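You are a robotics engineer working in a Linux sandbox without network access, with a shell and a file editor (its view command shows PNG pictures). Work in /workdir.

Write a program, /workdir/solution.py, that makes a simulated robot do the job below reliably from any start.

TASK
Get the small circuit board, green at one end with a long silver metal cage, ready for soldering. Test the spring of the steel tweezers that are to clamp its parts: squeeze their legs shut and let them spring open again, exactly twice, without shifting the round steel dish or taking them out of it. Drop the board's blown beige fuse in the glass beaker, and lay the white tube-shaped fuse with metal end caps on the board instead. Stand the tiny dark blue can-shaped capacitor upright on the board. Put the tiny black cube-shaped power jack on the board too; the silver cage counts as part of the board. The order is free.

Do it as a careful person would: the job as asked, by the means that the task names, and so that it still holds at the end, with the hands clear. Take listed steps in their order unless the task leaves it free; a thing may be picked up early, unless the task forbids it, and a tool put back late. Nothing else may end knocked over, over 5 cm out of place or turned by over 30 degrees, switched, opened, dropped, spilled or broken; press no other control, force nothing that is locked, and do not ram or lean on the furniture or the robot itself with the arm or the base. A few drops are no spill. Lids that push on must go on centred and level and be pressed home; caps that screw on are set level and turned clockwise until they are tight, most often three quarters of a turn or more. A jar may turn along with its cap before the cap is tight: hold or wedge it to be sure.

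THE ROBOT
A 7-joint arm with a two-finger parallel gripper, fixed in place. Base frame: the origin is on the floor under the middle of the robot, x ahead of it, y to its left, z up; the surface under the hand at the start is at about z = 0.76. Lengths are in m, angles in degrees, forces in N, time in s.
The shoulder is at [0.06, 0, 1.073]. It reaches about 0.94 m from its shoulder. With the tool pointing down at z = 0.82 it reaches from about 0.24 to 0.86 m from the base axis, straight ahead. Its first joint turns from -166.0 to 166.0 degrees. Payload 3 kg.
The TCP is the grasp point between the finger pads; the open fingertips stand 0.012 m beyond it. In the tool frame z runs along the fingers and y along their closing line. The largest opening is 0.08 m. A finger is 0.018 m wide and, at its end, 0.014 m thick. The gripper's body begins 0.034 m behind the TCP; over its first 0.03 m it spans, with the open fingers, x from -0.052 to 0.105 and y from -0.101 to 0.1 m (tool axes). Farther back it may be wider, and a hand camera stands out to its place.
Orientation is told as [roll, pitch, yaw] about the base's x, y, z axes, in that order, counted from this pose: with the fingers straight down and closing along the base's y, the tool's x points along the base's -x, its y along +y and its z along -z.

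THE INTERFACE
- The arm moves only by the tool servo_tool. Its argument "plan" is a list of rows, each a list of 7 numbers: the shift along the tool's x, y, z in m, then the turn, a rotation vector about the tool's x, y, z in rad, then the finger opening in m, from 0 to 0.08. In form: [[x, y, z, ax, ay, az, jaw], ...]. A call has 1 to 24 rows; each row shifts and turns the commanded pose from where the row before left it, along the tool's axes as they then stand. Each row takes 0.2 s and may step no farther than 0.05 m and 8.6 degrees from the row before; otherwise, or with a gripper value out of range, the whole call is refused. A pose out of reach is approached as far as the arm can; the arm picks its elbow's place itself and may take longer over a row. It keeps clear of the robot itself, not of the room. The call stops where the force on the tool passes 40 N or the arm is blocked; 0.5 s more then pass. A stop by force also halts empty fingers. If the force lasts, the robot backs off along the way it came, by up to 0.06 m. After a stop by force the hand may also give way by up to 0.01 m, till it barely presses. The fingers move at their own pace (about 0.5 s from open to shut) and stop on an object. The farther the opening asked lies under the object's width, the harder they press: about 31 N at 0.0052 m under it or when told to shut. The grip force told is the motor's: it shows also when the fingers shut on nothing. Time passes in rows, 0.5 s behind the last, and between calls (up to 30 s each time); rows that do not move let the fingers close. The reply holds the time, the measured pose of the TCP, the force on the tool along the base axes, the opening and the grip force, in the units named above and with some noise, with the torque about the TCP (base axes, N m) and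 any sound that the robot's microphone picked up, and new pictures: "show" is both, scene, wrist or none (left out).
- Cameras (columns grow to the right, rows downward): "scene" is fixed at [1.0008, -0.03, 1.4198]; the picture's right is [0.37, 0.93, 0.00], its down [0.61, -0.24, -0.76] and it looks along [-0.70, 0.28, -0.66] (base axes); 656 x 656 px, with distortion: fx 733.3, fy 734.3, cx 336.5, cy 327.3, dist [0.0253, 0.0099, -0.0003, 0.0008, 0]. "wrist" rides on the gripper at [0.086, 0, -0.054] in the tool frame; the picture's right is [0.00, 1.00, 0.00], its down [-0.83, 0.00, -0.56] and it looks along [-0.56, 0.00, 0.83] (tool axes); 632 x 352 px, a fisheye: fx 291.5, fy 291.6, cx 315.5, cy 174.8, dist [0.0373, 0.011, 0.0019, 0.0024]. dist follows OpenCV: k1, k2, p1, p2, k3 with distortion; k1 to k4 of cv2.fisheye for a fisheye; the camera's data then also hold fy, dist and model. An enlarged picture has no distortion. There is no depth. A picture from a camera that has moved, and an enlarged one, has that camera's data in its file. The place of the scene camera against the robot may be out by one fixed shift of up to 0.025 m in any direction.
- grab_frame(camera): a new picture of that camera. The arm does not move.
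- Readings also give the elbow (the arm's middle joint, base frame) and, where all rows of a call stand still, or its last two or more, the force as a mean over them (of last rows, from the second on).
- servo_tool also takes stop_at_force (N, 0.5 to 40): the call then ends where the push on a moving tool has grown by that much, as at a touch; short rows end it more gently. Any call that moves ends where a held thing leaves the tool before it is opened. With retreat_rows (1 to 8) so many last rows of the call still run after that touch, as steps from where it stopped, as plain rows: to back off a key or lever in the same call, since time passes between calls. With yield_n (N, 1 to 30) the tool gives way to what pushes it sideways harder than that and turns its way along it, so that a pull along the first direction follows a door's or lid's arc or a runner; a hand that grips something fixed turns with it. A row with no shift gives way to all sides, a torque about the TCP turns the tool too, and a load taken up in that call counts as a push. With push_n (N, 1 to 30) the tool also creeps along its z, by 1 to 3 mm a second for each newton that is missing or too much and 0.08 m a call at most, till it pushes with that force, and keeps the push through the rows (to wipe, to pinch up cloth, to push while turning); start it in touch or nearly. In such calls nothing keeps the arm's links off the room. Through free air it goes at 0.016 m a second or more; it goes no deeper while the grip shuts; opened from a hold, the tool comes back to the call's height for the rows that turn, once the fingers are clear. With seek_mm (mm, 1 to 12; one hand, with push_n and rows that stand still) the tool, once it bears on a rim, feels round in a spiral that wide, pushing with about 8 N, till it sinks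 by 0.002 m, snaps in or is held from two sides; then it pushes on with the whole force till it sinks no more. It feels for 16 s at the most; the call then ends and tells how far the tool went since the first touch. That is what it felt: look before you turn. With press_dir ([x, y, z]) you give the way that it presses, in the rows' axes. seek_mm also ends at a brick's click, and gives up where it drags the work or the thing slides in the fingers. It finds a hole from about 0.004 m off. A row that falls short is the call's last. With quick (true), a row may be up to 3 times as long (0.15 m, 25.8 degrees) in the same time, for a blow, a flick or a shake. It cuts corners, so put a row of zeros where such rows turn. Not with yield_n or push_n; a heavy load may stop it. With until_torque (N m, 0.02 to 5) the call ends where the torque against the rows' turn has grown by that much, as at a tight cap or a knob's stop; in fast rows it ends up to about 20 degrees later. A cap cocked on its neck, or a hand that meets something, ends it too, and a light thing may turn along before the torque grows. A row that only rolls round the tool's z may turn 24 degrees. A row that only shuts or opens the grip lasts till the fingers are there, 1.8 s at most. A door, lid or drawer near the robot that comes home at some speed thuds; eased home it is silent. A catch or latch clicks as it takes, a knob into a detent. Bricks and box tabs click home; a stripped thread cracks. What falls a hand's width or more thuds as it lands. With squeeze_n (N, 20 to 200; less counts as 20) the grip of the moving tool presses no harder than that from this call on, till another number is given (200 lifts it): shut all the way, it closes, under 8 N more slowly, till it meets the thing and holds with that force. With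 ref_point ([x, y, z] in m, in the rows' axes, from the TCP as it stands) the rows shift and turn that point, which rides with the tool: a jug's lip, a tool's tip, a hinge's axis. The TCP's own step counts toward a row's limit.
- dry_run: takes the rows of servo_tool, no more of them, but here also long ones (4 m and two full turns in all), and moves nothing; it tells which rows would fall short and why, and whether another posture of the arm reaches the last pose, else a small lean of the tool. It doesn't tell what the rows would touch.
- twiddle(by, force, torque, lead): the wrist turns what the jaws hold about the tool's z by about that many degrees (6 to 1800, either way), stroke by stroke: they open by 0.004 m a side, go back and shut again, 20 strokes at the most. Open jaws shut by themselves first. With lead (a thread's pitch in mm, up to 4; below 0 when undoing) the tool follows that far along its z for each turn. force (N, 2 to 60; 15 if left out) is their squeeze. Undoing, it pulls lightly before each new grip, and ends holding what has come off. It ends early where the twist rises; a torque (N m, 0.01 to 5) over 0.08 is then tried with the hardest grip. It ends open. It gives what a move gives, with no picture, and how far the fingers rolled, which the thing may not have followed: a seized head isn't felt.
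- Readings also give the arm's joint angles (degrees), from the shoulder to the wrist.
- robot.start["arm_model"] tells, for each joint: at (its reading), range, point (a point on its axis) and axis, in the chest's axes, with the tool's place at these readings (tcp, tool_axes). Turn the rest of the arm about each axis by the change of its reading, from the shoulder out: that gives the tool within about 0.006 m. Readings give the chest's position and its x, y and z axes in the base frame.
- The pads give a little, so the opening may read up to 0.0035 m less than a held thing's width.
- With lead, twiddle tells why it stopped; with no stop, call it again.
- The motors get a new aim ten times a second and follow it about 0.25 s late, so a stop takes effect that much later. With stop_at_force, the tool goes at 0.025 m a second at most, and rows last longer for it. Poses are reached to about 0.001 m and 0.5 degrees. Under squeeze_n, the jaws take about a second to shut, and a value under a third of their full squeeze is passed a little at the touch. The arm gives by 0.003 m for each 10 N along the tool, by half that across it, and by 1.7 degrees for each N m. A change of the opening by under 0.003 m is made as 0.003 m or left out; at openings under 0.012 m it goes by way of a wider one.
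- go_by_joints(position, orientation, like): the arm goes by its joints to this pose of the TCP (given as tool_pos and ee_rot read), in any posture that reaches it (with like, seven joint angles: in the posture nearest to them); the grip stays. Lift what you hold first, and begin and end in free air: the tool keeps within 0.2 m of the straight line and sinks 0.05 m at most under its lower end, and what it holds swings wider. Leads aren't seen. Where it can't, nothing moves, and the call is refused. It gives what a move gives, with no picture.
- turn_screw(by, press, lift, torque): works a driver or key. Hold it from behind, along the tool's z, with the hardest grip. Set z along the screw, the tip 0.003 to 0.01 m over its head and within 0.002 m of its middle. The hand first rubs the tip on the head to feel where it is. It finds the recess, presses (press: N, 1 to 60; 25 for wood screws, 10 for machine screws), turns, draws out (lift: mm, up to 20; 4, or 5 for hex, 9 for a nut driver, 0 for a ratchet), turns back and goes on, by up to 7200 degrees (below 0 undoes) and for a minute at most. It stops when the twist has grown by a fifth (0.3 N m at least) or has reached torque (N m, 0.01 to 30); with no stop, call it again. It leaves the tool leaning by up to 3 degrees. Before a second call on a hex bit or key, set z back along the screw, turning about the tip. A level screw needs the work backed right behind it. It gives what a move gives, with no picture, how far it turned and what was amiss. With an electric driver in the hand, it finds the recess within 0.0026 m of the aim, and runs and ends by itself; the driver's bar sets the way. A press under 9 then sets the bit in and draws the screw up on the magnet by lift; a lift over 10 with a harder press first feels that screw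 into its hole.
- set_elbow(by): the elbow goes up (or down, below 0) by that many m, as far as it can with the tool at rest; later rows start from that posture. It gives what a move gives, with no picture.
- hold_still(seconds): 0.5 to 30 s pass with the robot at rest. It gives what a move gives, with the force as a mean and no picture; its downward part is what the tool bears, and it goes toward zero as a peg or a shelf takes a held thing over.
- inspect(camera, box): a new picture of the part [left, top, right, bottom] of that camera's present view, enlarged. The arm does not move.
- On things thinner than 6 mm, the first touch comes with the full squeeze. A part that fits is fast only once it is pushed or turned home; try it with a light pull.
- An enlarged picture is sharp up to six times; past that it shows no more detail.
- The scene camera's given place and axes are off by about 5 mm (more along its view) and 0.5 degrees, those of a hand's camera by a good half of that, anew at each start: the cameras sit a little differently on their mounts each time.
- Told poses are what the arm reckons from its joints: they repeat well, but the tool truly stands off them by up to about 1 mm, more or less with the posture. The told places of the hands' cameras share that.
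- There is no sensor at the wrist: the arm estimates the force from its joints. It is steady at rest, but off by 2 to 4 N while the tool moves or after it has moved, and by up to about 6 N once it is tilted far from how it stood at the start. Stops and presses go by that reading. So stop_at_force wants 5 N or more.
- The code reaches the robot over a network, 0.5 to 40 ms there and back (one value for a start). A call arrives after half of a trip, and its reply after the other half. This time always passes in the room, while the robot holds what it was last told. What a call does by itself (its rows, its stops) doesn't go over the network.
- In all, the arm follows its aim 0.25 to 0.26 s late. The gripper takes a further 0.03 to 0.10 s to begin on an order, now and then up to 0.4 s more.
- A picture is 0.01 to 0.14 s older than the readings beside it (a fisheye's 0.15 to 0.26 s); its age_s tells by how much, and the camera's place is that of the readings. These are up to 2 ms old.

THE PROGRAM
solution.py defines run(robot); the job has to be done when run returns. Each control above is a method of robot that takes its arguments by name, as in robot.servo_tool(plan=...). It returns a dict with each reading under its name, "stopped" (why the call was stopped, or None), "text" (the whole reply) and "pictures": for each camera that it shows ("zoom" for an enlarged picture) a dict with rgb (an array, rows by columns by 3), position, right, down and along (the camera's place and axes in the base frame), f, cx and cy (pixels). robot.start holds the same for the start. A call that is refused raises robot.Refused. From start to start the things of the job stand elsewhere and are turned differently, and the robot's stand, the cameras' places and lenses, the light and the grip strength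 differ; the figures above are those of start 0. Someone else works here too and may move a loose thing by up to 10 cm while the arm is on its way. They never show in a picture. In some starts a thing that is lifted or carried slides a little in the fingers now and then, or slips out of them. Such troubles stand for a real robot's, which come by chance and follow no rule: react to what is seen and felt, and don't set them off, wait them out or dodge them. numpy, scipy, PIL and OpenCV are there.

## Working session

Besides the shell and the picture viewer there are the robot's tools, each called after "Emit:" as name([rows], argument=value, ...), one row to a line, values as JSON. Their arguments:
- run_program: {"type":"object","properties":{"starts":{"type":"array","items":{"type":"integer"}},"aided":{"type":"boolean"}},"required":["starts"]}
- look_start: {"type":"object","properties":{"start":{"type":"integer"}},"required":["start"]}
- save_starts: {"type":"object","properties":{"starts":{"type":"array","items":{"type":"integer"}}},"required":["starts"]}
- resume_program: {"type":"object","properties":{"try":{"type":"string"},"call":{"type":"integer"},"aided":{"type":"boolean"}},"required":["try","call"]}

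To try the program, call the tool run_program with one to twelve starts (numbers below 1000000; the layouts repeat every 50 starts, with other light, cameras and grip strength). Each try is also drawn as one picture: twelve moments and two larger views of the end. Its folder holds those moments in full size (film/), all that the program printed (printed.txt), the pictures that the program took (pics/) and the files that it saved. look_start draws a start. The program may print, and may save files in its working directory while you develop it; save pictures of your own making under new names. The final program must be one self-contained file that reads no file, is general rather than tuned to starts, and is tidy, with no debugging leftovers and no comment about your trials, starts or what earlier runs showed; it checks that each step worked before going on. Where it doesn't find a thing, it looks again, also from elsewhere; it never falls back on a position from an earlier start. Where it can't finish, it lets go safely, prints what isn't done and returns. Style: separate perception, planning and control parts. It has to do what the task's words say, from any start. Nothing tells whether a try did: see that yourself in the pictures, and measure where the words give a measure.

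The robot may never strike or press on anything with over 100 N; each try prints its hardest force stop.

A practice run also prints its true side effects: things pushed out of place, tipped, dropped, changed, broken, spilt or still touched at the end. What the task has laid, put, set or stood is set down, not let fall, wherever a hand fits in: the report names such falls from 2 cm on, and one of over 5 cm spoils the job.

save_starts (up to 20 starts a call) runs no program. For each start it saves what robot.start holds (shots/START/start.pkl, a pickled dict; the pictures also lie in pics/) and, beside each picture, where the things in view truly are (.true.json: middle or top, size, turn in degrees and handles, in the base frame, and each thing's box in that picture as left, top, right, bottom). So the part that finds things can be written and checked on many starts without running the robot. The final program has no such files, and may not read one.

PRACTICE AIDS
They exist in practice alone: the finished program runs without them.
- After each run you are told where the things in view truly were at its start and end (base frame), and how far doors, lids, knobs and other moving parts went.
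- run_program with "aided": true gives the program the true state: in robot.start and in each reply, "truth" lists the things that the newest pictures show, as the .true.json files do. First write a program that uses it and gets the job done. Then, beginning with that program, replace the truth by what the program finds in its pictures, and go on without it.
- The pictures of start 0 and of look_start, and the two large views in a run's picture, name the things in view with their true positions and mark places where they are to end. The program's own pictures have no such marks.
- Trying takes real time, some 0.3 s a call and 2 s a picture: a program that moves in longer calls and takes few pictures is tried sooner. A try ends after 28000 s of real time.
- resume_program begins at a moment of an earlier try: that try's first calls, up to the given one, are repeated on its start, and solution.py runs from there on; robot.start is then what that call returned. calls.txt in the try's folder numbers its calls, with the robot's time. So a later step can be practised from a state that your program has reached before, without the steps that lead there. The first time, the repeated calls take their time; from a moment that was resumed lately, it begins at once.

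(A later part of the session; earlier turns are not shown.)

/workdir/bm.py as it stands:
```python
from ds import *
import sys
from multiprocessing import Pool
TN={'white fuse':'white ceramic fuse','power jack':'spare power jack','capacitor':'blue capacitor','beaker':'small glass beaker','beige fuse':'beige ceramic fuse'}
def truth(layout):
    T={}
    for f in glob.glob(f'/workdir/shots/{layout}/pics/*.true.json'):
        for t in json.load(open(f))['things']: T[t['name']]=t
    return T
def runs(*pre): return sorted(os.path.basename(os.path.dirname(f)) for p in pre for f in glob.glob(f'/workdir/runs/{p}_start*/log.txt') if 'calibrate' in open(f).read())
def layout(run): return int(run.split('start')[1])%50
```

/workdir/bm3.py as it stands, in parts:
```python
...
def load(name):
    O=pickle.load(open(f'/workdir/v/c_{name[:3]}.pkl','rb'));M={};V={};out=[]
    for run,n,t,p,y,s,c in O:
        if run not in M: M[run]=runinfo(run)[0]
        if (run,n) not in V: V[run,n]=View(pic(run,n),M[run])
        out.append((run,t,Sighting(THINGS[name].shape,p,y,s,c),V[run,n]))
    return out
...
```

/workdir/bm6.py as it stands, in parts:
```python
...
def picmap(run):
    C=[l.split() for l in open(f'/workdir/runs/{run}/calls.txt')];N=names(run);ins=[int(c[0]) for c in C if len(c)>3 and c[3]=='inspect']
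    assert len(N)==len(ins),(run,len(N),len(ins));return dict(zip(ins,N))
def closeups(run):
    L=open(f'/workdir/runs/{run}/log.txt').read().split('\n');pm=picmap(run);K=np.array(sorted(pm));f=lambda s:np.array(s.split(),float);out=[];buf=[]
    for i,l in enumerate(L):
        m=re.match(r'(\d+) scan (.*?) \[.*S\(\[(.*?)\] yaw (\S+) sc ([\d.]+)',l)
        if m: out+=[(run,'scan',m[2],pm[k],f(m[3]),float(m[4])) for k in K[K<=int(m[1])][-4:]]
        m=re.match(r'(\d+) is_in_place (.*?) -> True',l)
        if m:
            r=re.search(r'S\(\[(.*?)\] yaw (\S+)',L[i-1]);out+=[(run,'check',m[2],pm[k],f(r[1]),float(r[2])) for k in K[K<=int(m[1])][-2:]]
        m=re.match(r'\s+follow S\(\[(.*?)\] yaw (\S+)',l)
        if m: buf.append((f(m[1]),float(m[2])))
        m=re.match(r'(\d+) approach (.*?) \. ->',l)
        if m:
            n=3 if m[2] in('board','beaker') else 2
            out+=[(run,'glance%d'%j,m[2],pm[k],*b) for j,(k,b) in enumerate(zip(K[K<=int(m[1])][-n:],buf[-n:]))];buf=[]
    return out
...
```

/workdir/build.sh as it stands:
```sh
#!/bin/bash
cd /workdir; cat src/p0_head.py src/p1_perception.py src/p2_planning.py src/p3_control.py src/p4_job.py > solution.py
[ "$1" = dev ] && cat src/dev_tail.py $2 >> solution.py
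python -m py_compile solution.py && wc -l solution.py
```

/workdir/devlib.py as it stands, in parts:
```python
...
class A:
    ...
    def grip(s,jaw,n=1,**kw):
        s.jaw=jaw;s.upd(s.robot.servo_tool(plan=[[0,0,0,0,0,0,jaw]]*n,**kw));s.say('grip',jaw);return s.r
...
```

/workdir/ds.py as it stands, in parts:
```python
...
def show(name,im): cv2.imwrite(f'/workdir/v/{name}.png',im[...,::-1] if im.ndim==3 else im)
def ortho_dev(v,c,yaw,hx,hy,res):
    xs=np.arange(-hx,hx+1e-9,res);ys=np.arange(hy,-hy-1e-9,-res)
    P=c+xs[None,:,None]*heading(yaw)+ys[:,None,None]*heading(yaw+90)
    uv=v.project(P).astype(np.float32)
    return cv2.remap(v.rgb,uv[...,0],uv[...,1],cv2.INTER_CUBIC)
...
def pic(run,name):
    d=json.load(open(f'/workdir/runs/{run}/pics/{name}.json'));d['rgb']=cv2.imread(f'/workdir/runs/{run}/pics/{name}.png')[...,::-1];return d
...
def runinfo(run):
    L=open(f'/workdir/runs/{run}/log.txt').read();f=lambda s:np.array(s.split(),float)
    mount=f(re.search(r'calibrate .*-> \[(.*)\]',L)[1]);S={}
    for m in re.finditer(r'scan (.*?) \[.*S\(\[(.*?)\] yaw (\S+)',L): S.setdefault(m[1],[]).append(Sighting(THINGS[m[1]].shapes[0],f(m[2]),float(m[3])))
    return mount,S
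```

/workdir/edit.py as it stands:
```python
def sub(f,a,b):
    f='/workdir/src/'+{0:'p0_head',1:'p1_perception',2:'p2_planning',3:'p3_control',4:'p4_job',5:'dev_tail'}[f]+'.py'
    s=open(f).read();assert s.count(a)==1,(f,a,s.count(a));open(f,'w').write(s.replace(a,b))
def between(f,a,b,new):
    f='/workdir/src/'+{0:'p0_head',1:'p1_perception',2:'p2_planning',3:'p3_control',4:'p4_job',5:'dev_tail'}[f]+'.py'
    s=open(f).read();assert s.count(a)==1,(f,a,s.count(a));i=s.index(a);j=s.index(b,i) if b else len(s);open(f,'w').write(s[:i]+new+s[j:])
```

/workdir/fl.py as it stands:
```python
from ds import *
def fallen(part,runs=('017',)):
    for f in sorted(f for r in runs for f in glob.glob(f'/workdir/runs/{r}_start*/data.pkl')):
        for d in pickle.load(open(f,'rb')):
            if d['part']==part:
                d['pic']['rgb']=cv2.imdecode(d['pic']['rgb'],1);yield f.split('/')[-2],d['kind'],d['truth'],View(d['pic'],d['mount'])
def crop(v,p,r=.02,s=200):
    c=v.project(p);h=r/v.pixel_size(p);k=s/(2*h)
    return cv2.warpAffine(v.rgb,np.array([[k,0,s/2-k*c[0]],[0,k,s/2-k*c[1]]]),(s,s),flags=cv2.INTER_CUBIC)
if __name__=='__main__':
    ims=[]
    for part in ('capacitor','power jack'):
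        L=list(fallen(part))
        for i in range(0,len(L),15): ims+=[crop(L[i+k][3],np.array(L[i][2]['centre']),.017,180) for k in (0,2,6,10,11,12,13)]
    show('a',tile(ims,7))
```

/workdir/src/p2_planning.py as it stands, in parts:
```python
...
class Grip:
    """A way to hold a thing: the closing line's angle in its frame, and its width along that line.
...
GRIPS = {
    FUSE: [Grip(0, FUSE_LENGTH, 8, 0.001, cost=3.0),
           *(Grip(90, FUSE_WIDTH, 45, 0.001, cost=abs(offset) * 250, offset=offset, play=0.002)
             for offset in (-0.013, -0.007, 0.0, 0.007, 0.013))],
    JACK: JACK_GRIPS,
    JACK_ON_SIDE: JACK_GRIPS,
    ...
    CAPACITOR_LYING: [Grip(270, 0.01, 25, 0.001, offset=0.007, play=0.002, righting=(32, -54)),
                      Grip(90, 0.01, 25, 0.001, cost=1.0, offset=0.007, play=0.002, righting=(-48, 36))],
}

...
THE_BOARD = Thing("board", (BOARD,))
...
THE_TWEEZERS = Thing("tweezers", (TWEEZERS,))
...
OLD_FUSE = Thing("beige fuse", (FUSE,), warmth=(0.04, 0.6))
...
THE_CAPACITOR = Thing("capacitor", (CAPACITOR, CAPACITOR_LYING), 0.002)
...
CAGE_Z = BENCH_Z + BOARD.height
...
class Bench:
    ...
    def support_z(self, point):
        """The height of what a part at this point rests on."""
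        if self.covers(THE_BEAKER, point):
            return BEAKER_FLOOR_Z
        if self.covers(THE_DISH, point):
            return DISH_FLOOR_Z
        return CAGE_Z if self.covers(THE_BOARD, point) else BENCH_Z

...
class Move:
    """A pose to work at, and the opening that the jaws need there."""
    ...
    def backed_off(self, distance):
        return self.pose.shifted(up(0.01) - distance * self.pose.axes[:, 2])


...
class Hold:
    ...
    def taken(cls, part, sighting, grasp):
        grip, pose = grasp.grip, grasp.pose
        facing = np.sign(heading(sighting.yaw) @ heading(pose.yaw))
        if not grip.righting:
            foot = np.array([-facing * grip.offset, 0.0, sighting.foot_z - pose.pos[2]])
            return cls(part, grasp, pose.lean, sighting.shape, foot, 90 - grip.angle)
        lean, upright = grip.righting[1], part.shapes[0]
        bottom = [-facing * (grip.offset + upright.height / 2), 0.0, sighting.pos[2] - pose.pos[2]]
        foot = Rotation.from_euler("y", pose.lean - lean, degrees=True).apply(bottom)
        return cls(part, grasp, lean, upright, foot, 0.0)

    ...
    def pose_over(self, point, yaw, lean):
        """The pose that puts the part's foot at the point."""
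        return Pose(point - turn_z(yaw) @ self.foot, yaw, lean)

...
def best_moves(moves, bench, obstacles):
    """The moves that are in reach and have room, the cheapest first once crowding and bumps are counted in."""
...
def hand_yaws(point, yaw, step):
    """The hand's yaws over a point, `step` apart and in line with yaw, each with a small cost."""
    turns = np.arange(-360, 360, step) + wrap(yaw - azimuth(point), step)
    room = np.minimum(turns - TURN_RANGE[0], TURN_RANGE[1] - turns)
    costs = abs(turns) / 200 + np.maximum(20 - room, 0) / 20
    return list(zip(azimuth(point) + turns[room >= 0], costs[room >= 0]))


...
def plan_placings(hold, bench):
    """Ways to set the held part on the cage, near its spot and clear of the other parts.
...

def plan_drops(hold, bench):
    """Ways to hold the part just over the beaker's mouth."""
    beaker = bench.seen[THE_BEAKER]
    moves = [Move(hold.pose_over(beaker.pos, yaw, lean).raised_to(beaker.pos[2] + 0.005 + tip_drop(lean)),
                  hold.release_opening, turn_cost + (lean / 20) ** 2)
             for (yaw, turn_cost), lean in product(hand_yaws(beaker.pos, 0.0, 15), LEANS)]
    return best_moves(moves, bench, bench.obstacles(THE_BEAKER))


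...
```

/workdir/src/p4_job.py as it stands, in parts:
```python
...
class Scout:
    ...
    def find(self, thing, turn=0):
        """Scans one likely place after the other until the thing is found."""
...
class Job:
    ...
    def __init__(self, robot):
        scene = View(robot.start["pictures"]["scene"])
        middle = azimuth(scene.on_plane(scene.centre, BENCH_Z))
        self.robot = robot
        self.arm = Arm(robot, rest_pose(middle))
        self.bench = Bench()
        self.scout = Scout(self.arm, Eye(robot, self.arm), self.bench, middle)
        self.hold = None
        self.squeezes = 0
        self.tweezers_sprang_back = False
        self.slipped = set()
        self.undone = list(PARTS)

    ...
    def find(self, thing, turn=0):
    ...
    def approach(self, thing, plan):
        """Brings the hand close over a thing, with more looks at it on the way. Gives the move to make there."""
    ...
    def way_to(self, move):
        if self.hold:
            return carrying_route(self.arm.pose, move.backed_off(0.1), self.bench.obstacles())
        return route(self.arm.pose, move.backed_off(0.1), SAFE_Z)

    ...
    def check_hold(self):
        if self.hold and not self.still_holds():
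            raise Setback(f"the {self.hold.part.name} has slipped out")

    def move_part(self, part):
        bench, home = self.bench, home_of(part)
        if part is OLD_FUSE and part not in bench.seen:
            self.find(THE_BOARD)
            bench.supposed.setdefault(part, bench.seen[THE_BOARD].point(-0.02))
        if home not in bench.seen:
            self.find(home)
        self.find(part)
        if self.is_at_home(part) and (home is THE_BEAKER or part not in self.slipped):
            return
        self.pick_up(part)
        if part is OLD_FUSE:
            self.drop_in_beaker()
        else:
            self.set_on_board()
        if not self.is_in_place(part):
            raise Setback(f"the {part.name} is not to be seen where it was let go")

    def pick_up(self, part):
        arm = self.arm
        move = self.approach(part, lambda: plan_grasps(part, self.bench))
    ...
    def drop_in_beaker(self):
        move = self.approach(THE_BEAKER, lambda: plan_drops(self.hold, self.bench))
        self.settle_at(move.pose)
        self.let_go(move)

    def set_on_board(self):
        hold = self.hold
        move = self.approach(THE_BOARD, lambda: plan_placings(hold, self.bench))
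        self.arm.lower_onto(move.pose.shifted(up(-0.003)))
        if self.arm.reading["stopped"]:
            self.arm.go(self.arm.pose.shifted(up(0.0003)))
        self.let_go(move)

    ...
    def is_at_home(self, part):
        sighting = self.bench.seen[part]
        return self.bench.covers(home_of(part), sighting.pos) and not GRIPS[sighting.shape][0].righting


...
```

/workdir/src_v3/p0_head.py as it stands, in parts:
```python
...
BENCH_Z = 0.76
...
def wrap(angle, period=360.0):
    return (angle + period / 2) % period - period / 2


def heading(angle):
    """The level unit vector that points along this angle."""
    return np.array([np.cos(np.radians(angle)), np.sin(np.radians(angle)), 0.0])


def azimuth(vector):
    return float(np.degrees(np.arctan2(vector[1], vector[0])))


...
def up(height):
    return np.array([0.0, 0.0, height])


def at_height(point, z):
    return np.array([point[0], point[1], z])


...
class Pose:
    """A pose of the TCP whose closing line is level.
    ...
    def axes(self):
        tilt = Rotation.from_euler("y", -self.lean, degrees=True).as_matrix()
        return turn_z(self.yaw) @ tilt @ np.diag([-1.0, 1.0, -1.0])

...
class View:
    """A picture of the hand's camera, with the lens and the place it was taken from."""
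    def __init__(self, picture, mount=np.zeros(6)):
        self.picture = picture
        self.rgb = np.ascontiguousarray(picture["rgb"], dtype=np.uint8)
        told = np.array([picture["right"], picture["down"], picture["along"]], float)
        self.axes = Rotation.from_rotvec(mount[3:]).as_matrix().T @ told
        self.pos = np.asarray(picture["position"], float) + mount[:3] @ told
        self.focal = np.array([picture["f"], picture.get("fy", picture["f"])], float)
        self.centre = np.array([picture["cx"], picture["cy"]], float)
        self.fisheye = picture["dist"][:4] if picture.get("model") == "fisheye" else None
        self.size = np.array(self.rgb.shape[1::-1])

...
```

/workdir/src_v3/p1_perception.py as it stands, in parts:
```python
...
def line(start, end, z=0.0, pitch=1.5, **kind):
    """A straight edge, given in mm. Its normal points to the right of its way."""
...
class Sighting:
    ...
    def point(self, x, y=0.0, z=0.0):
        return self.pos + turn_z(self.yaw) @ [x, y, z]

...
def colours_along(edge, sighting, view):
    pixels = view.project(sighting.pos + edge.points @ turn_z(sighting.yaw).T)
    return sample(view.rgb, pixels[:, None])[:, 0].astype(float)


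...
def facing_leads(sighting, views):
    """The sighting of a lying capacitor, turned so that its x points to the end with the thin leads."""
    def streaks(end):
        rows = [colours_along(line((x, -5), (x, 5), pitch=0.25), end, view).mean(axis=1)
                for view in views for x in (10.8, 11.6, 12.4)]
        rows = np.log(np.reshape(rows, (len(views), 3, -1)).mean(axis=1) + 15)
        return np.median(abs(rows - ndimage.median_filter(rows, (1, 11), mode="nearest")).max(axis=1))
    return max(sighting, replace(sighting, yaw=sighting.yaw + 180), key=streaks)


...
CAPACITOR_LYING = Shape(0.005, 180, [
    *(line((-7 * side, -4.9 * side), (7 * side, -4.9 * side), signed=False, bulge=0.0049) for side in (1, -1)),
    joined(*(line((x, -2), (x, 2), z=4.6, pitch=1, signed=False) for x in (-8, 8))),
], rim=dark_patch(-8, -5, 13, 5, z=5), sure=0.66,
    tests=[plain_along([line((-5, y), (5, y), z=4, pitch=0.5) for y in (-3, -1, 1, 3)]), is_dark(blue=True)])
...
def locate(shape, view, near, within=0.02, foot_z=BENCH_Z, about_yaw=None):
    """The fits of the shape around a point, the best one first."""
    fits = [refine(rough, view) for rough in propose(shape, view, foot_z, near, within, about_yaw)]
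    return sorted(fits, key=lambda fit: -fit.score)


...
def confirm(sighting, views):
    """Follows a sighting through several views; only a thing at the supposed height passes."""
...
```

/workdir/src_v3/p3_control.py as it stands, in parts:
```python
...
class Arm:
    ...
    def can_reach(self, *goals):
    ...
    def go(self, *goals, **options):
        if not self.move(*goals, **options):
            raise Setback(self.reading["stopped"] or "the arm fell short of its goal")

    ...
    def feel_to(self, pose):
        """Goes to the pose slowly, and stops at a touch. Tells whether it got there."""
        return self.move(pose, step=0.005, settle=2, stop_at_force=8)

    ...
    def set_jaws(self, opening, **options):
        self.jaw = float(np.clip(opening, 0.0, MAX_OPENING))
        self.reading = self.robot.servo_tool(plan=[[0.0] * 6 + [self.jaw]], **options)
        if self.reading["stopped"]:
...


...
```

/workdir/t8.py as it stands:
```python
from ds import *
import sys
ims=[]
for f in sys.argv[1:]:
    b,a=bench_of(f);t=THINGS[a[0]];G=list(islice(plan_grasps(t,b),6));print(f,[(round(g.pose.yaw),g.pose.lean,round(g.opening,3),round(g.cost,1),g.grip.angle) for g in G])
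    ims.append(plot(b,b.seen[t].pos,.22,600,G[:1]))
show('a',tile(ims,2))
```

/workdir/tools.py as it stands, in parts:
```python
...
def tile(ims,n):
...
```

View /workdir/v/a.png

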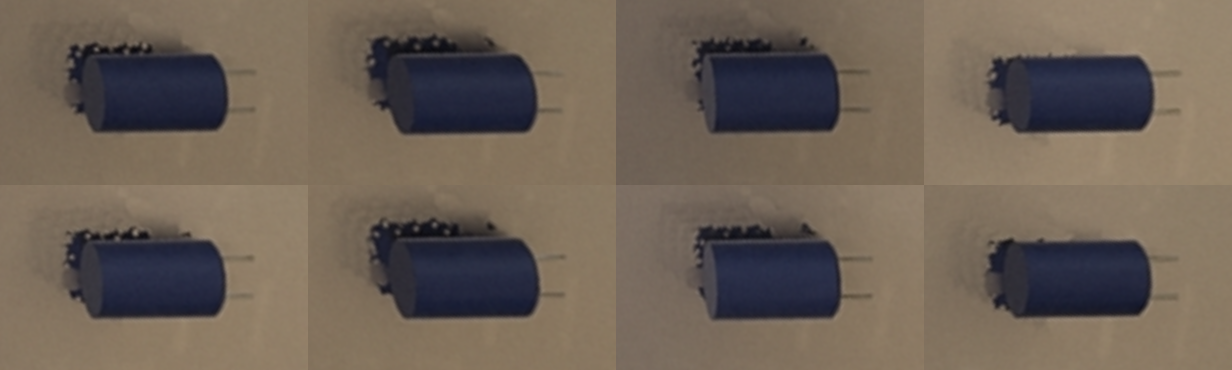

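```bash
cd /workdir; cat > t24.py <<'E'
from bm6 import *
from fl import fallen
import os
if not os.path.exists('/tmp/leads.pkl'):
    D=[]
    for run in sorted(os.path.basename(d) for d in glob.glob('runs/02[34]_*')):
        L=open(f'runs/{run}/log.txt').read();ms=list(re.finditer(r'(\d+) scan capacitor \[.*S\(\[(.*?)\] yaw (\S+) sc \S+ CAPACITOR_LYING',L))
        if not ms: continue
        mount,S=runinfo(run);pm=picmap(run);K=np.array(sorted(pm))
        for m in ms[:6]:
            D.append((run,np.array(m[2].split(),float),float(m[3]),[(pic(run,pm[k]),mount) for k in K[K<=int(m[1])][-4:]]))
    L=list(fallen('capacitor'))
    for i in range(0,len(L),15):
        c=np.array(L[i][2]['centre'])
        for g in (0,4,8):
            vs=[l[3] for l in L[i+g:i+g+4]]
            fs=sorted([confirm(f,vs) for v in vs[:2] for f in locate(CAPACITOR_LYING,v,c,.01,BENCH_Z if c[2]<.768 else CAGE_Z)[:2]],key=lambda f:-f.score)
            if fs and fs[0].certainty>=1:
                f=fs[0];yaw=f.yaw+180*((c-f.pos)@heading(f.yaw)<0)
                D.append((L[i][0],f.pos,yaw,[(v.picture,np.r_[(v.pos-v.picture['position'])@np.array([v.picture[k] for k in('right','down','along')]).T,Rotation.from_matrix((v.axes@np.array([v.picture[k] for k in('right','down','along')]).T).T).as_rotvec()]) for v in vs]))
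    pickle.dump(D,open('/tmp/leads.pkl','wb'))
D=pickle.load(open('/tmp/leads.pkl','rb'))
def old(end,views):
    rows = [colours_along(line((x, -5), (x, 5), pitch=0.25), end, view).mean(axis=1) for view in views for x in (10.8, 11.6, 12.4)]
    rows = np.log(np.reshape(rows, (len(views), 3, -1)).mean(axis=1) + 15)
    return np.median(abs(rows - ndimage.median_filter(rows, (1, 11), mode="nearest")).max(axis=1))
def new(end,views,xs=(10.4,11,11.6,12.2),k=1.):
    rows = [[colours_along(line((x, -5), (x, 5), pitch=0.25), end, view).mean(axis=1) for x in xs] for view in views]
    rows=np.log(np.array(rows)+15);r=rows-ndimage.median_filter(rows,(1,1,11),mode='nearest')
    m=abs(r.mean(axis=1)).max(axis=1);n=r.std(axis=1).mean(axis=1)
    return np.median(m/(n+.003*k))
def new2(end,views,xs=(10.4,11,11.6,12.2),k=1.):
    rows = [[colours_along(line((x, -5), (x, 5), pitch=0.25), end, view).mean(axis=1) for x in xs] for view in views]
    rows=np.log(np.array(rows)+15);r=rows-ndimage.median_filter(rows,(1,1,11),mode='nearest')
    m=abs(r.mean(axis=1)).max(axis=1);n=np.sqrt(r.var(axis=1).mean(axis=1))
    return np.median(m/(n+.005*k))
ims=[]
for run,p,y,vs in D:
    vs=[View(*v) for v in vs];s=Sighting(CAPACITOR_LYING,p,y);o=replace(s,yaw=y+180)
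    print(run,p.round(3),round(y),*['%.2f'%np.log(f(s,vs)/f(o,vs)) for f in (old,new,new2,lambda a,b:new2(a,b,k=2),lambda a,b:new2(a,b,(10,10.6,11.2,11.8,12.4)))])
    ims.append(ortho_dev(vs[0],s.pos,s.yaw,.018,.009,.00023))
show('a',tile(ims,8))
E
python t24.py
```

```text
023_start51 [0.46  0.344 0.771] 311 2.89 2.09 2.13 2.23 2.33
023_start51 [0.46  0.344 0.771] 311 3.12 2.57 2.60 2.71 2.37
023_start54 [0.492 0.312 0.771] 6 0.89 -0.44 -0.46 -0.38 -0.64
023_start54 [0.492 0.312 0.771] 6 0.78 -0.66 -0.71 -0.57 -0.63
023_start54 [0.476 0.319 0.771] 327 0.34 0.07 0.46 0.33 0.39
023_start54 [0.476 0.319 0.771] 327 0.78 0.16 0.58 0.51 0.44
023_start56 [0.599 0.396 0.765] 307 3.57 2.62 2.49 2.81 2.69
023_start56 [0.599 0.397 0.765] 307 3.21 2.48 2.39 2.60 2.49
023_start60 [ 0.802 -0.387  0.765] 159 2.95 1.00 1.09 1.20 1.32
023_start60 [ 0.802 -0.387  0.765] 159 2.63 1.05 1.05 1.20 1.20
023_start60 [ 0.802 -0.387  0.765] 159 2.53 0.75 0.82 0.92 1.05
023_start60 [ 0.802 -0.387  0.765] 160 3.14 1.01 1.01 1.14 1.21
023_start63 [0.354 0.451 0.771] 148 2.41 2.24 2.22 2.20 2.28
023_start63 [0.354 0.451 0.771] 148 2.01 1.85 1.81 1.84 2.02
023_start67 [0.443 0.438 0.765] 100 2.68 2.59 2.64 2.79 2.37
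023_start67 [0.442 0.438 0.765] 100 2.80 2.20 2.33 2.40 2.28
024_start108 [0.682 0.295 0.765] 234 0.05 -1.69 -1.70 -1.45 -1.63
024_start108 [0.682 0.295 0.765] 54 0.28 1.69 1.72 1.47 1.45
024_start108 [0.682 0.295 0.765] 55 1.19 2.41 2.43 2.18 2.06
024_start108 [0.682 0.295 0.765] 54 2.70 2.29 2.29 2.37 2.26
024_start108 [0.682 0.295 0.765] 54 0.12 1.64 1.63 1.39 1.64
024_start108 [0.682 0.295 0.765] 55 1.14 2.24 2.26 2.03 1.99
017_start0 [0.531 0.314 0.765] 120 2.99 2.71 2.67 2.78 2.68
017_start0 [0.531 0.315 0.765] 120 2.93 2.08 2.23 2.34 1.95
017_start0 [0.531 0.315 0.765] 120 3.04 2.83 2.83 2.94 2.57
017_start15 [0.618 0.305 0.765] 140 4.08 2.92 2.98 3.25 2.68
017_start15 [0.618 0.305 0.765] 139 2.04 2.69 2.59 2.55 2.22
017_start15 [0.618 0.305 0.765] 139 3.19 2.73 2.59 2.63 2.57
017_start18 [0.645 0.309 0.765] 194 2.83 1.04 1.07 1.36 1.32
017_start18 [0.645 0.309 0.765] 194 3.27 2.39 2.27 2.49 2.40
017_start18 [0.645 0.309 0.765] 194 3.58 2.93 2.83 2.97 2.64
017_start4 [0.425 0.295 0.765] 56 0.90 0.66 0.88 0.72 0.60
017_start4 [0.425 0.295 0.765] 57 2.77 2.33 2.43 2.36 2.49
017_start4 [0.425 0.295 0.765] 57 2.62 2.90 3.00 2.82 2.81
```

View /workdir/v/a.png

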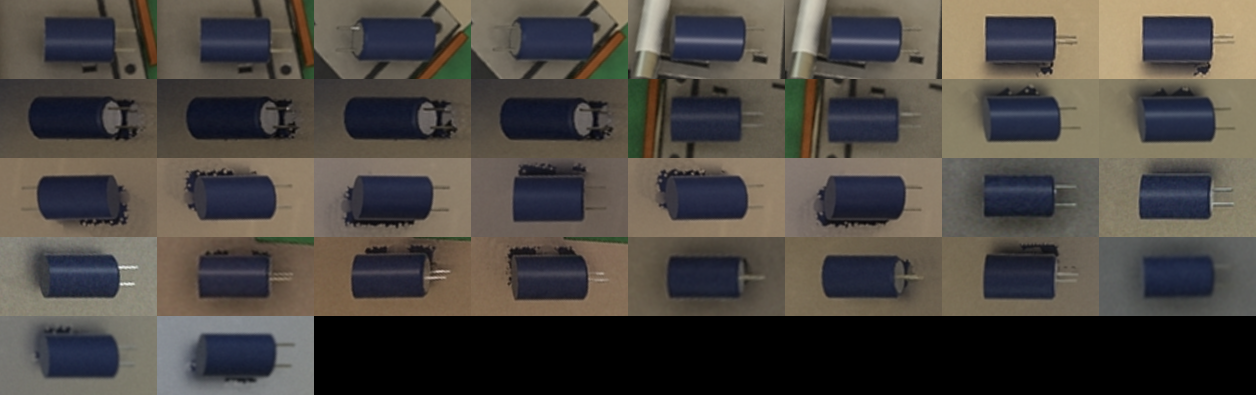

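```bash
cd /workdir; python - <<'E'
from edit import *
between(1,'    def streaks(end):','    return max(sighting, replace(sighting, yaw=sighting.yaw + 180)','''    def streaks(end):
        rows = np.log([[colours_along(line((x, -5), (x, 5), pitch=0.25), end, view).mean(axis=1) + 15
                        for x in np.linspace(10, 12.4, 5)] for view in views])
        ridges = rows - ndimage.median_filter(rows, (1, 1, 11), mode="nearest")
        unevenness = np.sqrt(ridges.var(axis=1).mean(axis=1))
        return np.median(abs(ridges.mean(axis=1)).max(axis=1) / (unevenness + 0.007))
''')
sub(2,'''                      Grip(90, 0.01, 25, 0.001, cost=1.0, offset=0.007, play=0.002, righting=(-48, 36))],
''','''                      Grip(90, 0.01, 25, 0.001, cost=1.0, offset=0.007, play=0.002, righting=(-48, 36)),
                      Grip(90, 0.01, 25, 0.001, cost=6.0, play=0.002)],
''')
sub(2,'facing = np.sign(heading(sighting.yaw) @ heading(pose.yaw))','facing = 1 if heading(sighting.yaw) @ heading(pose.yaw) > 0 else -1')
sub(2,'foot, 90 - grip.angle)','foot, 90 * facing - grip.angle)')
sub(2,'''def plan_drops(hold, bench):''','''def plan_layings(hold, bench):
    """Ways to lay the capacitor on an open spot beside the board, with its leads toward the robot.

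    From there the hand can stand it up.
    """
    board, moves = bench.seen[THE_BOARD], []
    obstacles = bench.obstacles(hold.part)
    neighbours = cKDTree(obstacles[:, :2])
    for x, y in product(np.arange(-5, 6) * 0.02, (-0.08, -0.06, 0.055, 0.075)):
        foot = board.point(x, y, BENCH_Z - CAGE_Z)
        gap = neighbours.query(foot[:2])[0]
        for yaw, turn_cost in hand_yaws(foot, board.yaw, 15) if gap > 0.02 and bench.support_z(foot) == BENCH_Z else ():
            askew = abs(wrap(yaw + hold.turn - azimuth(-foot)))
            cost = turn_cost + askew / 15 + max(0.06 - gap, 0) * 100 + np.hypot(x + 0.02, y) * 10
            moves.append(Move(hold.pose_over(foot, yaw, hold.lean), hold.release_opening, cost))
    return best_moves(moves, bench, obstacles)


def plan_drops(hold, bench):''')
sub(4,'''        self.pick_up(part)
        if part is OLD_FUSE:
            self.drop_in_beaker()
        else:
            self.set_on_board()
''','''        self.pick_up(part)
        if self.hold.shape is CAPACITOR_LYING:
            self.set_down(plan_layings)
            self.find(part)
            self.pick_up(part)
        if part is OLD_FUSE:
            self.drop_in_beaker()
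        else:
            self.set_down(plan_placings)
''')
sub(4,'''    def set_on_board(self):
        hold = self.hold
        move = self.approach(THE_BOARD, lambda: plan_placings(hold, self.bench))
''','''    def set_down(self, plan):
        move = self.approach(THE_BOARD, lambda: plan(self.hold, self.bench))
''')
sub(4,'and not GRIPS[sighting.shape][0].righting','and sighting.shape is not CAPACITOR_LYING')
E
python t8.py runs/024_start108/bench_433_plan_grasps.pkl runs/024_start67/bench_19*_plan_grasps.pkl; ls runs/024_start67/*.pkl
```

```text
runs/024_start108/bench_433_plan_grasps.pkl [(54, 0, np.float64(0.024), np.float64(6.2), 90), (49, 0, np.float64(0.026), np.float64(6.3), 90), (59, 0, np.float64(0.026), np.float64(6.4), 90), (54, 10, np.float64(0.024), np.float64(6.4), 90), (54, -10, np.float64(0.024), np.float64(6.4), 90), (49, 10, np.float64(0.026), np.float64(6.6), 90)]
runs/024_start67/bench_192_plan_grasps.pkl [(1, 20, np.float64(0.027), np.float64(4.5), 90), (-4, 20, np.float64(0.024), np.float64(4.9), 90), (71, 20, np.float64(0.046), np.float64(4.9), 0), (1, 10, np.float64(0.027), np.float64(5.0), 90), (6, 10, np.float64(0.029), np.float64(5.1), 90), (16, 20, np.float64(0.035), np.float64(5.2), 90)]
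runs/024_start67/bench_073_plan_squeezes.pkl
runs/024_start67/bench_127_plan_grasps.pkl
runs/024_start67/bench_137_plan_drops.pkl
runs/024_start67/bench_164_plan_grasps.pkl
runs/024_start67/bench_192_plan_grasps.pkl
runs/024_start67/bench_213_plan_grasps.pkl
runs/024_start67/bench_223_plan_placings.pkl
runs/024_start67/bench_252_plan_grasps.pkl
runs/024_start67/bench_262_plan_placings.pkl
runs/024_start67/bench_292_plan_grasps.pkl
runs/024_start67/bench_302_plan_placings.pkl
```

View /workdir/v/a.png

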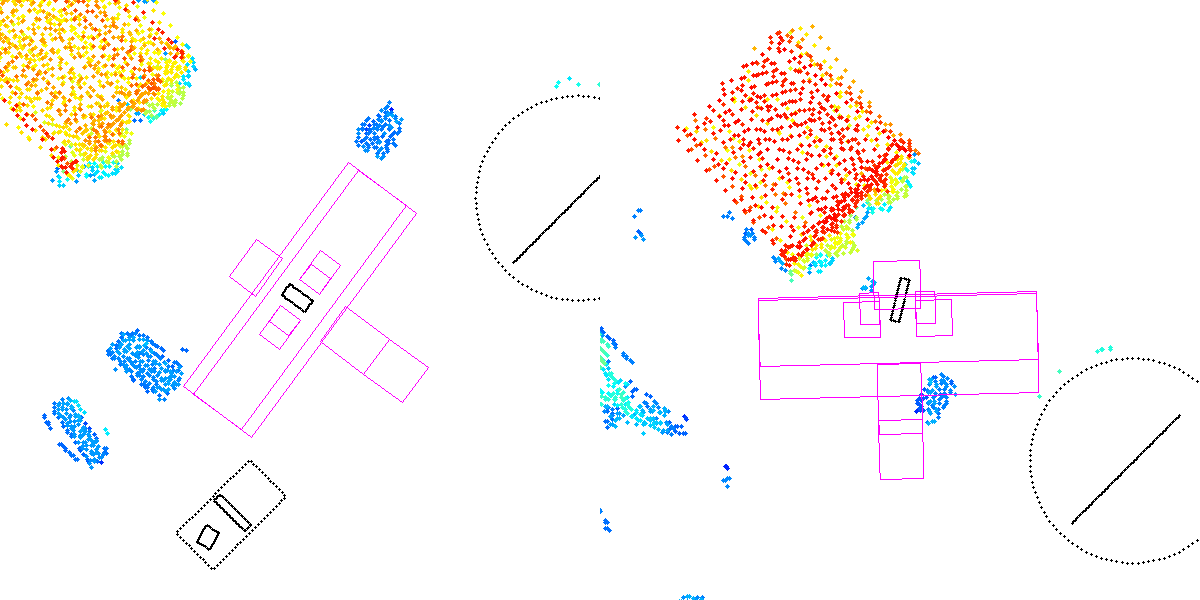

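```bash
cd /workdir; cat > tail_tip.py <<'E'


_sob=Job.set_down;_did=set();_G=list(GRIPS[CAPACITOR_LYING]);GRIPS[CAPACITOR_LYING]=_G[2:]
def _tip(self,plan):
    part=self.hold.part;arm=self.arm
    if self.hold.shape is CAPACITOR_LYING: GRIPS[CAPACITOR_LYING]=_G;print('laying')
    if part in _did or part is not THE_CAPACITOR: return _sob(self,plan)
    _did.add(part);rng=np.random.default_rng(int(self.robot.start['pictures']['scene']['rgb'].sum())+len(_did))
    p=self.hold.grasp.pose.pos;lean=-52;z=.024
    if part is THE_CAPACITOR and rng.random()<.3: p=self.bench.seen[THE_BOARD].point(rng.uniform(-.005,.005),-.003);z=.029;print('on board')
    for _ in range(30):
        g=Move(Pose(at_height(p,BENCH_Z+z),azimuth(p)+rng.uniform(-90,190),lean),.03)
        ok=list(best_moves([g],self.bench,self.bench.obstacles()))
        if ok and ok[0].cost<3 and arm.can_reach(*self.way_to(g),g.pose): break
    else: return _sob(self,plan)
    arm.go(*self.way_to(g));arm.feel_to(g.pose);arm.set_jaws(.03);self.robot.hold_still(seconds=2);arm.go(g.backed_off(0),g.backed_off(.06));arm.set_jaws(0)
    print('tipped',part.name);self.check_hold()
Job.set_down=_tip
Job.test_tweezers=lambda self:self.find(THE_TWEEZERS)
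E
./build.sh dev tail_tip.py
```

```text
1743 solution.py
```

Emit:
run_program(starts=[58,54,110,53,69], aided=true)

```text
start 58: the program ran to its end; ended at 810 s after 410 calls; force stops 0; side effects: none; picture: runs/025_start58/film.png
truly, at the start (base frame, m): tweezers leg middle [0.744, 0.097, 0.778], turned to -0.0 degrees (shut 0.0, open 5.0); beige ceramic fuse middle [0.531, 0.346, 0.769], turned -45.0 degrees; small glass beaker middle [0.376, 0.364, 0.788], turned -21.0 degrees; blue capacitor middle [0.711, 0.301, 0.77], turned -22.0 degrees; card slot board middle [0.545, 0.332, 0.763], turned -45.0 degrees; white ceramic fuse middle [0.823, 0.16, 0.763], turned -55.0 degrees; spare power jack middle [0.628, 0.217, 0.765], turned -88.0 degrees
truly, at the end (base frame, m): tweezers leg middle [0.744, 0.097, 0.778], turned to -0.0 degrees (shut 0.0, open 5.0); small glass beaker middle [0.376, 0.364, 0.788], turned -21.0 degrees; blue capacitor middle [0.544, 0.328, 0.776], turned 96.0 degrees; card slot board middle [0.545, 0.332, 0.763], turned -45.0 degrees; white ceramic fuse middle [0.527, 0.347, 0.769], turned -135.0 degrees; spare power jack middle [0.508, 0.362, 0.771], turned -120.0 degrees; steel tweezers middle [0.75, 0.099, 0.778], turned -47.0 degrees
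truly, parts that move: tweezers leg turns from 0 (shut) to 5 (open) degrees: -0 at the start, -0 to -0 on the way, -0 at the end; solder station heat knob turns from 0 (shut) to 180 (open) degrees: 0 at the start, 0 to 0 on the way, 0 at the end; supply volts knob turns from 0 (shut) to 270 (open) degrees: 0 at the start, 0 to 0 on the way, 0 at the end; supply current limit knob turns from 0 (shut) to 270 (open) degrees: 0 at the start, 0 to 0 on the way, 0 at the end; supply power switch turns from 0 (shut) to 40 (open) degrees: -0 at the start, -0 to -0 on the way, -0 at the end; top left parts cabinet drawer slides from 0 (shut) to 125 (open) mm: 0 at the start, 0 to 0 on the way, 0 at the end
Lost sight of the white fuse; looking again.
tipped capacitor
Trouble in move_part: the capacitor has slipped out
laying
Lost sight of the board; looking again.
Not done: the tweezers were squeezed 0 times, not twice.

start 54: the program ran to its end; ended at 1227 s after 699 calls; force stops 0; side effects: none; picture: runs/025_start54/film.png
truly, at the start (base frame, m): tweezers leg middle [0.69, 0.08, 0.778], turned to -0.0 degrees (shut 0.0, open 5.0); beige ceramic fuse middle [0.477, 0.33, 0.769], turned -45.0 degrees; small glass beaker middle [0.326, 0.46, 0.788], turned -152.0 degrees; blue capacitor middle [0.627, 0.35, 0.77], turned 123.0 degrees; card slot board middle [0.491, 0.315, 0.763], turned -45.0 degrees; white ceramic fuse middle [0.663, 0.414, 0.763], turned -27.0 degrees; spare power jack middle [0.451, 0.209, 0.765], turned -19.0 degrees; coin cell middle [0.462, 0.457, 0.762], turned -45.0 degrees; blue penlight cell middle [0.533, 0.443, 0.767], turned 35.0 degrees; spare processor chip middle [0.477, 0.506, 0.762], turned -39.0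 degrees; grey penlight cell middle [0.583, 0.393, 0.767], turned 49.0 degrees; supply volts knob middle [0.691, 0.472, 0.826], turned to 0.0 degrees (shut 0.0, open 270.0); soldering iron cord middle [0.528, 0.599, 0.766]; supply current limit knob middle [0.731, 0.433, 0.826], turned to 0.0 degrees (shut 0.0, open 270.0)
truly, at the end (base frame, m): tweezers leg middle [0.69, 0.08, 0.778], turned to -0.0 degrees (shut 0.0, open 5.0); small glass beaker middle [0.326, 0.46, 0.788], turned -152.0 degrees; blue capacitor middle [0.489, 0.312, 0.776], turned -122.0 degrees; card slot board middle [0.491, 0.315, 0.763], turned -45.0 degrees; white ceramic fuse middle [0.472, 0.331, 0.769], turned -133.0 degrees; spare power jack middle [0.454, 0.348, 0.771], turned -120.0 degrees; grey penlight cell middle [0.583, 0.393, 0.767], turned 49.0 degrees; blue penlight cell middle [0.533, 0.443, 0.767], turned 35.0 degrees; coin cell middle [0.462, 0.457, 0.762], turned -45.0 degrees
truly, parts that move: tweezers leg turns from 0 (shut) to 5 (open) degrees: -0 at the start, -0 to -0 on the way, -0 at the end; supply volts knob turns from 0 (shut) to 270 (open) degrees: 0 at the start, 0 to 0 on the way, 0 at the end; supply current limit knob turns from 0 (shut) to 270 (open) degrees: 0 at the start, 0 to 0 on the way, 0 at the end; multimeter dial turns from 0 (shut) to 144 (open) degrees: 0 at the start, 0 to 0 on the way, 0 at the end; solder station heat knob turns from 0 (shut) to 180 (open) degrees: 0 at the start, 0 to 0 on the way, 0 at the end; supply power switch turns from 0 (shut) to 40 (open) degrees: -0 at the start, -0 to -0 on the way, -0 at the end; top left parts cabinet drawer slides from 0 (shut) to 125 (open) mm: 0 at the start, 0 to 0 on the way, 0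 at the end; brush slider slides from 0 (shut) to 19 (open) mm: 0 at the start, 0 to 0 on the way, 0 at the end
on board
tipped capacitor
Trouble in move_part: the capacitor has slipped out
Lost sight of the capacitor; looking again.
laying
Trouble in move_part: the hand met something on its way to the capacitor
Lost sight of the capacitor; looking again.
Not done: the tweezers were squeezed 0 times, not twice.

start 110: the program ran to its end; ended at 1012 s after 507 calls; force stops 0; side effects: none; picture: runs/025_start110/film.png
truly, at the start (base frame, m): tweezers leg middle [0.544, -0.372, 0.778], turned to -0.0 degrees (shut 0.0, open 5.0); beige ceramic fuse middle [0.57, -0.045, 0.769], turned -90.0 degrees; small glass beaker middle [0.602, 0.153, 0.788], turned -105.0 degrees; blue capacitor middle [0.787, -0.387, 0.77], turned 122.0 degrees; card slot board middle [0.57, -0.065, 0.763], turned -90.0 degrees; white ceramic fuse middle [0.781, -0.323, 0.763], turned 116.0 degrees; spare power jack middle [0.599, -0.245, 0.765], turned -148.0 degrees; steel tweezers middle [0.55, -0.374, 0.778], turned -92.0 degrees; steel parts dish middle [0.55, -0.385, 0.781], turned -90.0 degrees
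truly, at the end (base frame, m): tweezers leg middle [0.544, -0.372, 0.778], turned to -0.0 degrees (shut 0.0, open 5.0); small glass beaker middle [0.602, 0.153, 0.788], turned -105.0 degrees; blue capacitor middle [0.566, -0.066, 0.776], turned 172.0 degrees; card slot board middle [0.567, -0.065, 0.763], turned -88.0 degrees; white ceramic fuse middle [0.565, -0.043, 0.769], turned -179.0 degrees; spare power jack middle [0.563, -0.017, 0.771], turned 106.0 degrees; steel tweezers middle [0.55, -0.374, 0.778], turned -92.0 degrees; steel parts dish middle [0.55, -0.385, 0.781], turned -90.0 degrees; grey penlight cell middle [0.69, -0.075, 0.767], turned 4.0 degrees
truly, parts that move: tweezers leg turns from 0 (shut) to 5 (open) degrees: -0 at the start, -0 to -0 on the way, -0 at the end; multimeter dial turns from 0 (shut) to 144 (open) degrees: 0 at the start, 0 to 0 on the way, 0 at the end; supply volts knob turns from 0 (shut) to 270 (open) degrees: 0 at the start, 0 to 0 on the way, 0 at the end; solder station heat knob turns from 0 (shut) to 180 (open) degrees: 0 at the start, 0 to 0 on the way, 0 at the end; supply current limit knob turns from 0 (shut) to 270 (open) degrees: 0 at the start, 0 to 0 on the way, 0 at the end; supply power switch turns from 0 (shut) to 40 (open) degrees: -0 at the start, -0 to -0 on the way, -0 at the end; top left parts cabinet drawer slides from 0 (shut) to 125 (open) mm: 0 at the start, 0 to 0 on the way, 0 at the end; brush slider slides from 0 (shut) to 19 (open) mm: 0 at the start, 0 to 0 on the way, 0 at the end
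Lost sight of the white fuse; looking again.
on board
tipped capacitor
Trouble in move_part: the capacitor has slipped out
laying
Not done: the tweezers were squeezed 0 times, not twice.

start 53: the program ran to its end; ended at 823 s after 422 calls; force stops 0; side effects: none; picture: runs/025_start53/film.png
truly, at the start (base frame, m): tweezers leg middle [0.581, 0.19, 0.778], turned to -0.0 degrees (shut 0.0, open 5.0); beige ceramic fuse middle [0.368, 0.439, 0.769], turned -45.0 degrees; small glass beaker middle [0.204, 0.343, 0.788], turned -82.0 degrees; blue capacitor middle [0.614, 0.295, 0.77], turned 66.0 degrees; card slot board middle [0.382, 0.424, 0.763], turned -45.0 degrees; white ceramic fuse middle [0.462, 0.586, 0.763], turned 159.0 degrees; spare power jack middle [0.326, 0.23, 0.765], turned 93.0 degrees; steel tweezers middle [0.586, 0.192, 0.778], turned -47.0 degrees; steel parts dish middle [0.594, 0.184, 0.781], turned -45.0 degrees; grey penlight cell middle [0.474, 0.502, 0.767], turned 49.0 degrees; power resistor middle [0.643, 0.333, 0.765], turned -35.0 degrees; blue penlight cell middle [0.424, 0.552, 0.767], turned 35.0 degrees
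truly, at the end (base frame, m): tweezers leg middle [0.581, 0.19, 0.778], turned to -0.0 degrees (shut 0.0, open 5.0); beige ceramic fuse middle [0.196, 0.348, 0.772], turned -122.0 degrees; small glass beaker middle [0.204, 0.343, 0.788], turned -82.0 degrees; blue capacitor middle [0.381, 0.422, 0.776], turned -38.0 degrees; card slot board middle [0.382, 0.424, 0.763], turned -45.0 degrees; white ceramic fuse middle [0.363, 0.438, 0.769], turned -135.0 degrees; spare power jack middle [0.346, 0.457, 0.771], turned -150.0 degrees; coin cell middle [0.353, 0.566, 0.762], turned -45.0 degrees; blue penlight cell middle [0.424, 0.552, 0.767], turned 35.0 degrees; grey penlight cell middle [0.474, 0.502, 0.767], turned 49.0 degrees; spare processor chip middle [0.367, 0.615, 0.762], turned -39.0 degrees
truly, parts that move: tweezers leg turns from 0 (shut) to 5 (open) degrees: -0 at the start, -0 to -0 on the way, -0 at the end; multimeter dial turns from 0 (shut) to 144 (open) degrees: 0 at the start, 0 to 0 on the way, 0 at the end; brush slider slides from 0 (shut) to 19 (open) mm: 0 at the start, 0 to 0 on the way, 0 at the end; solder station heat knob turns from 0 (shut) to 180 (open) degrees: 0 at the start, 0 to 0 on the way, 0 at the end; supply volts knob turns from 0 (shut) to 270 (open) degrees: 0 at the start, 0 to 0 on the way, 0 at the end; supply current limit knob turns from 0 (shut) to 270 (open) degrees: 0 at the start, 0 to 0 on the way, 0 at the end; supply power switch turns from 0 (shut) to 40 (open) degrees: -0 at the start, -0 to -0 on the way, -0 at the end
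tipped capacitor
Trouble in move_part: the capacitor has slipped out
Trouble in move_part: the jaws did not close on the capacitor
laying
Trouble in move_part: the hand met something on its way to the capacitor
Not done: the tweezers were squeezed 0 times, not twice.

start 69: the program ran to its end; ended at 599 s after 292 calls; force stops 0; side effects: none; picture: runs/025_start69/film.png
truly, at the start (base frame, m): tweezers leg middle [0.566, 0.161, 0.778], turned to -0.0 degrees (shut 0.0, open 5.0); beige ceramic fuse middle [0.353, 0.41, 0.769], turned -45.0 degrees; small glass beaker middle [0.271, 0.496, 0.788], turned 3.0 degrees; blue capacitor middle [0.729, 0.182, 0.77], turned 82.0 degrees; card slot board middle [0.368, 0.396, 0.763], turned -45.0 degrees; white ceramic fuse middle [0.548, 0.41, 0.763], turned 143.0 degrees; spare power jack middle [0.439, 0.135, 0.765], turned -79.0 degrees; steel tweezers middle [0.572, 0.164, 0.778], turned -47.0 degrees; steel parts dish middle [0.58, 0.156, 0.781], turned -45.0 degrees; power resistor middle [0.629, 0.304, 0.765], turned -35.0 degrees; grey penlight cell middle [0.46, 0.474, 0.767], turned 49.0 degrees
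truly, at the end (base frame, m): tweezers leg middle [0.566, 0.161, 0.778], turned to -0.0 degrees (shut 0.0, open 5.0); beige ceramic fuse middle [0.271, 0.498, 0.772], turned -113.0 degrees; small glass beaker middle [0.271, 0.496, 0.788], turned 3.0 degrees; blue capacitor middle [0.366, 0.393, 0.776], turned 51.0 degrees; card slot board middle [0.368, 0.397, 0.763], turned -45.0 degrees; white ceramic fuse middle [0.349, 0.409, 0.769], turned -105.0 degrees; spare power jack middle [0.331, 0.428, 0.771], turned 45.0 degrees; steel tweezers middle [0.572, 0.164, 0.778], turned -47.0 degrees; steel parts dish middle [0.58, 0.156, 0.781], turned -45.0 degrees; grey penlight cell middle [0.46, 0.474, 0.767], turned 49.0 degrees; power resistor middle [0.629, 0.304, 0.765], turned -35.0 degrees
truly, parts that move: tweezers leg turns from 0 (shut) to 5 (open) degrees: -0 at the start, -0 to -0 on the way, -0 at the end; multimeter dial turns from 0 (shut) to 144 (open) degrees: 0 at the start, 0 to 0 on the way, 0 at the end; solder station heat knob turns from 0 (shut) to 180 (open) degrees: 0 at the start, 0 to 0 on the way, 0 at the end; supply volts knob turns from 0 (shut) to 270 (open) degrees: 0 at the start, 0 to 0 on the way, 0 at the end; supply current limit knob turns from 0 (shut) to 270 (open) degrees: 0 at the start, 0 to 0 on the way, 0 at the end; supply power switch turns from 0 (shut) to 40 (open) degrees: -0 at the start, -0 to -0 on the way, -0 at the end; top left parts cabinet drawer slides from 0 (shut) to 125 (open) mm: 0 at the start, 0 to 0 on the way, 0 at the end
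Not done: the tweezers were squeezed 0 times, not twice.
```

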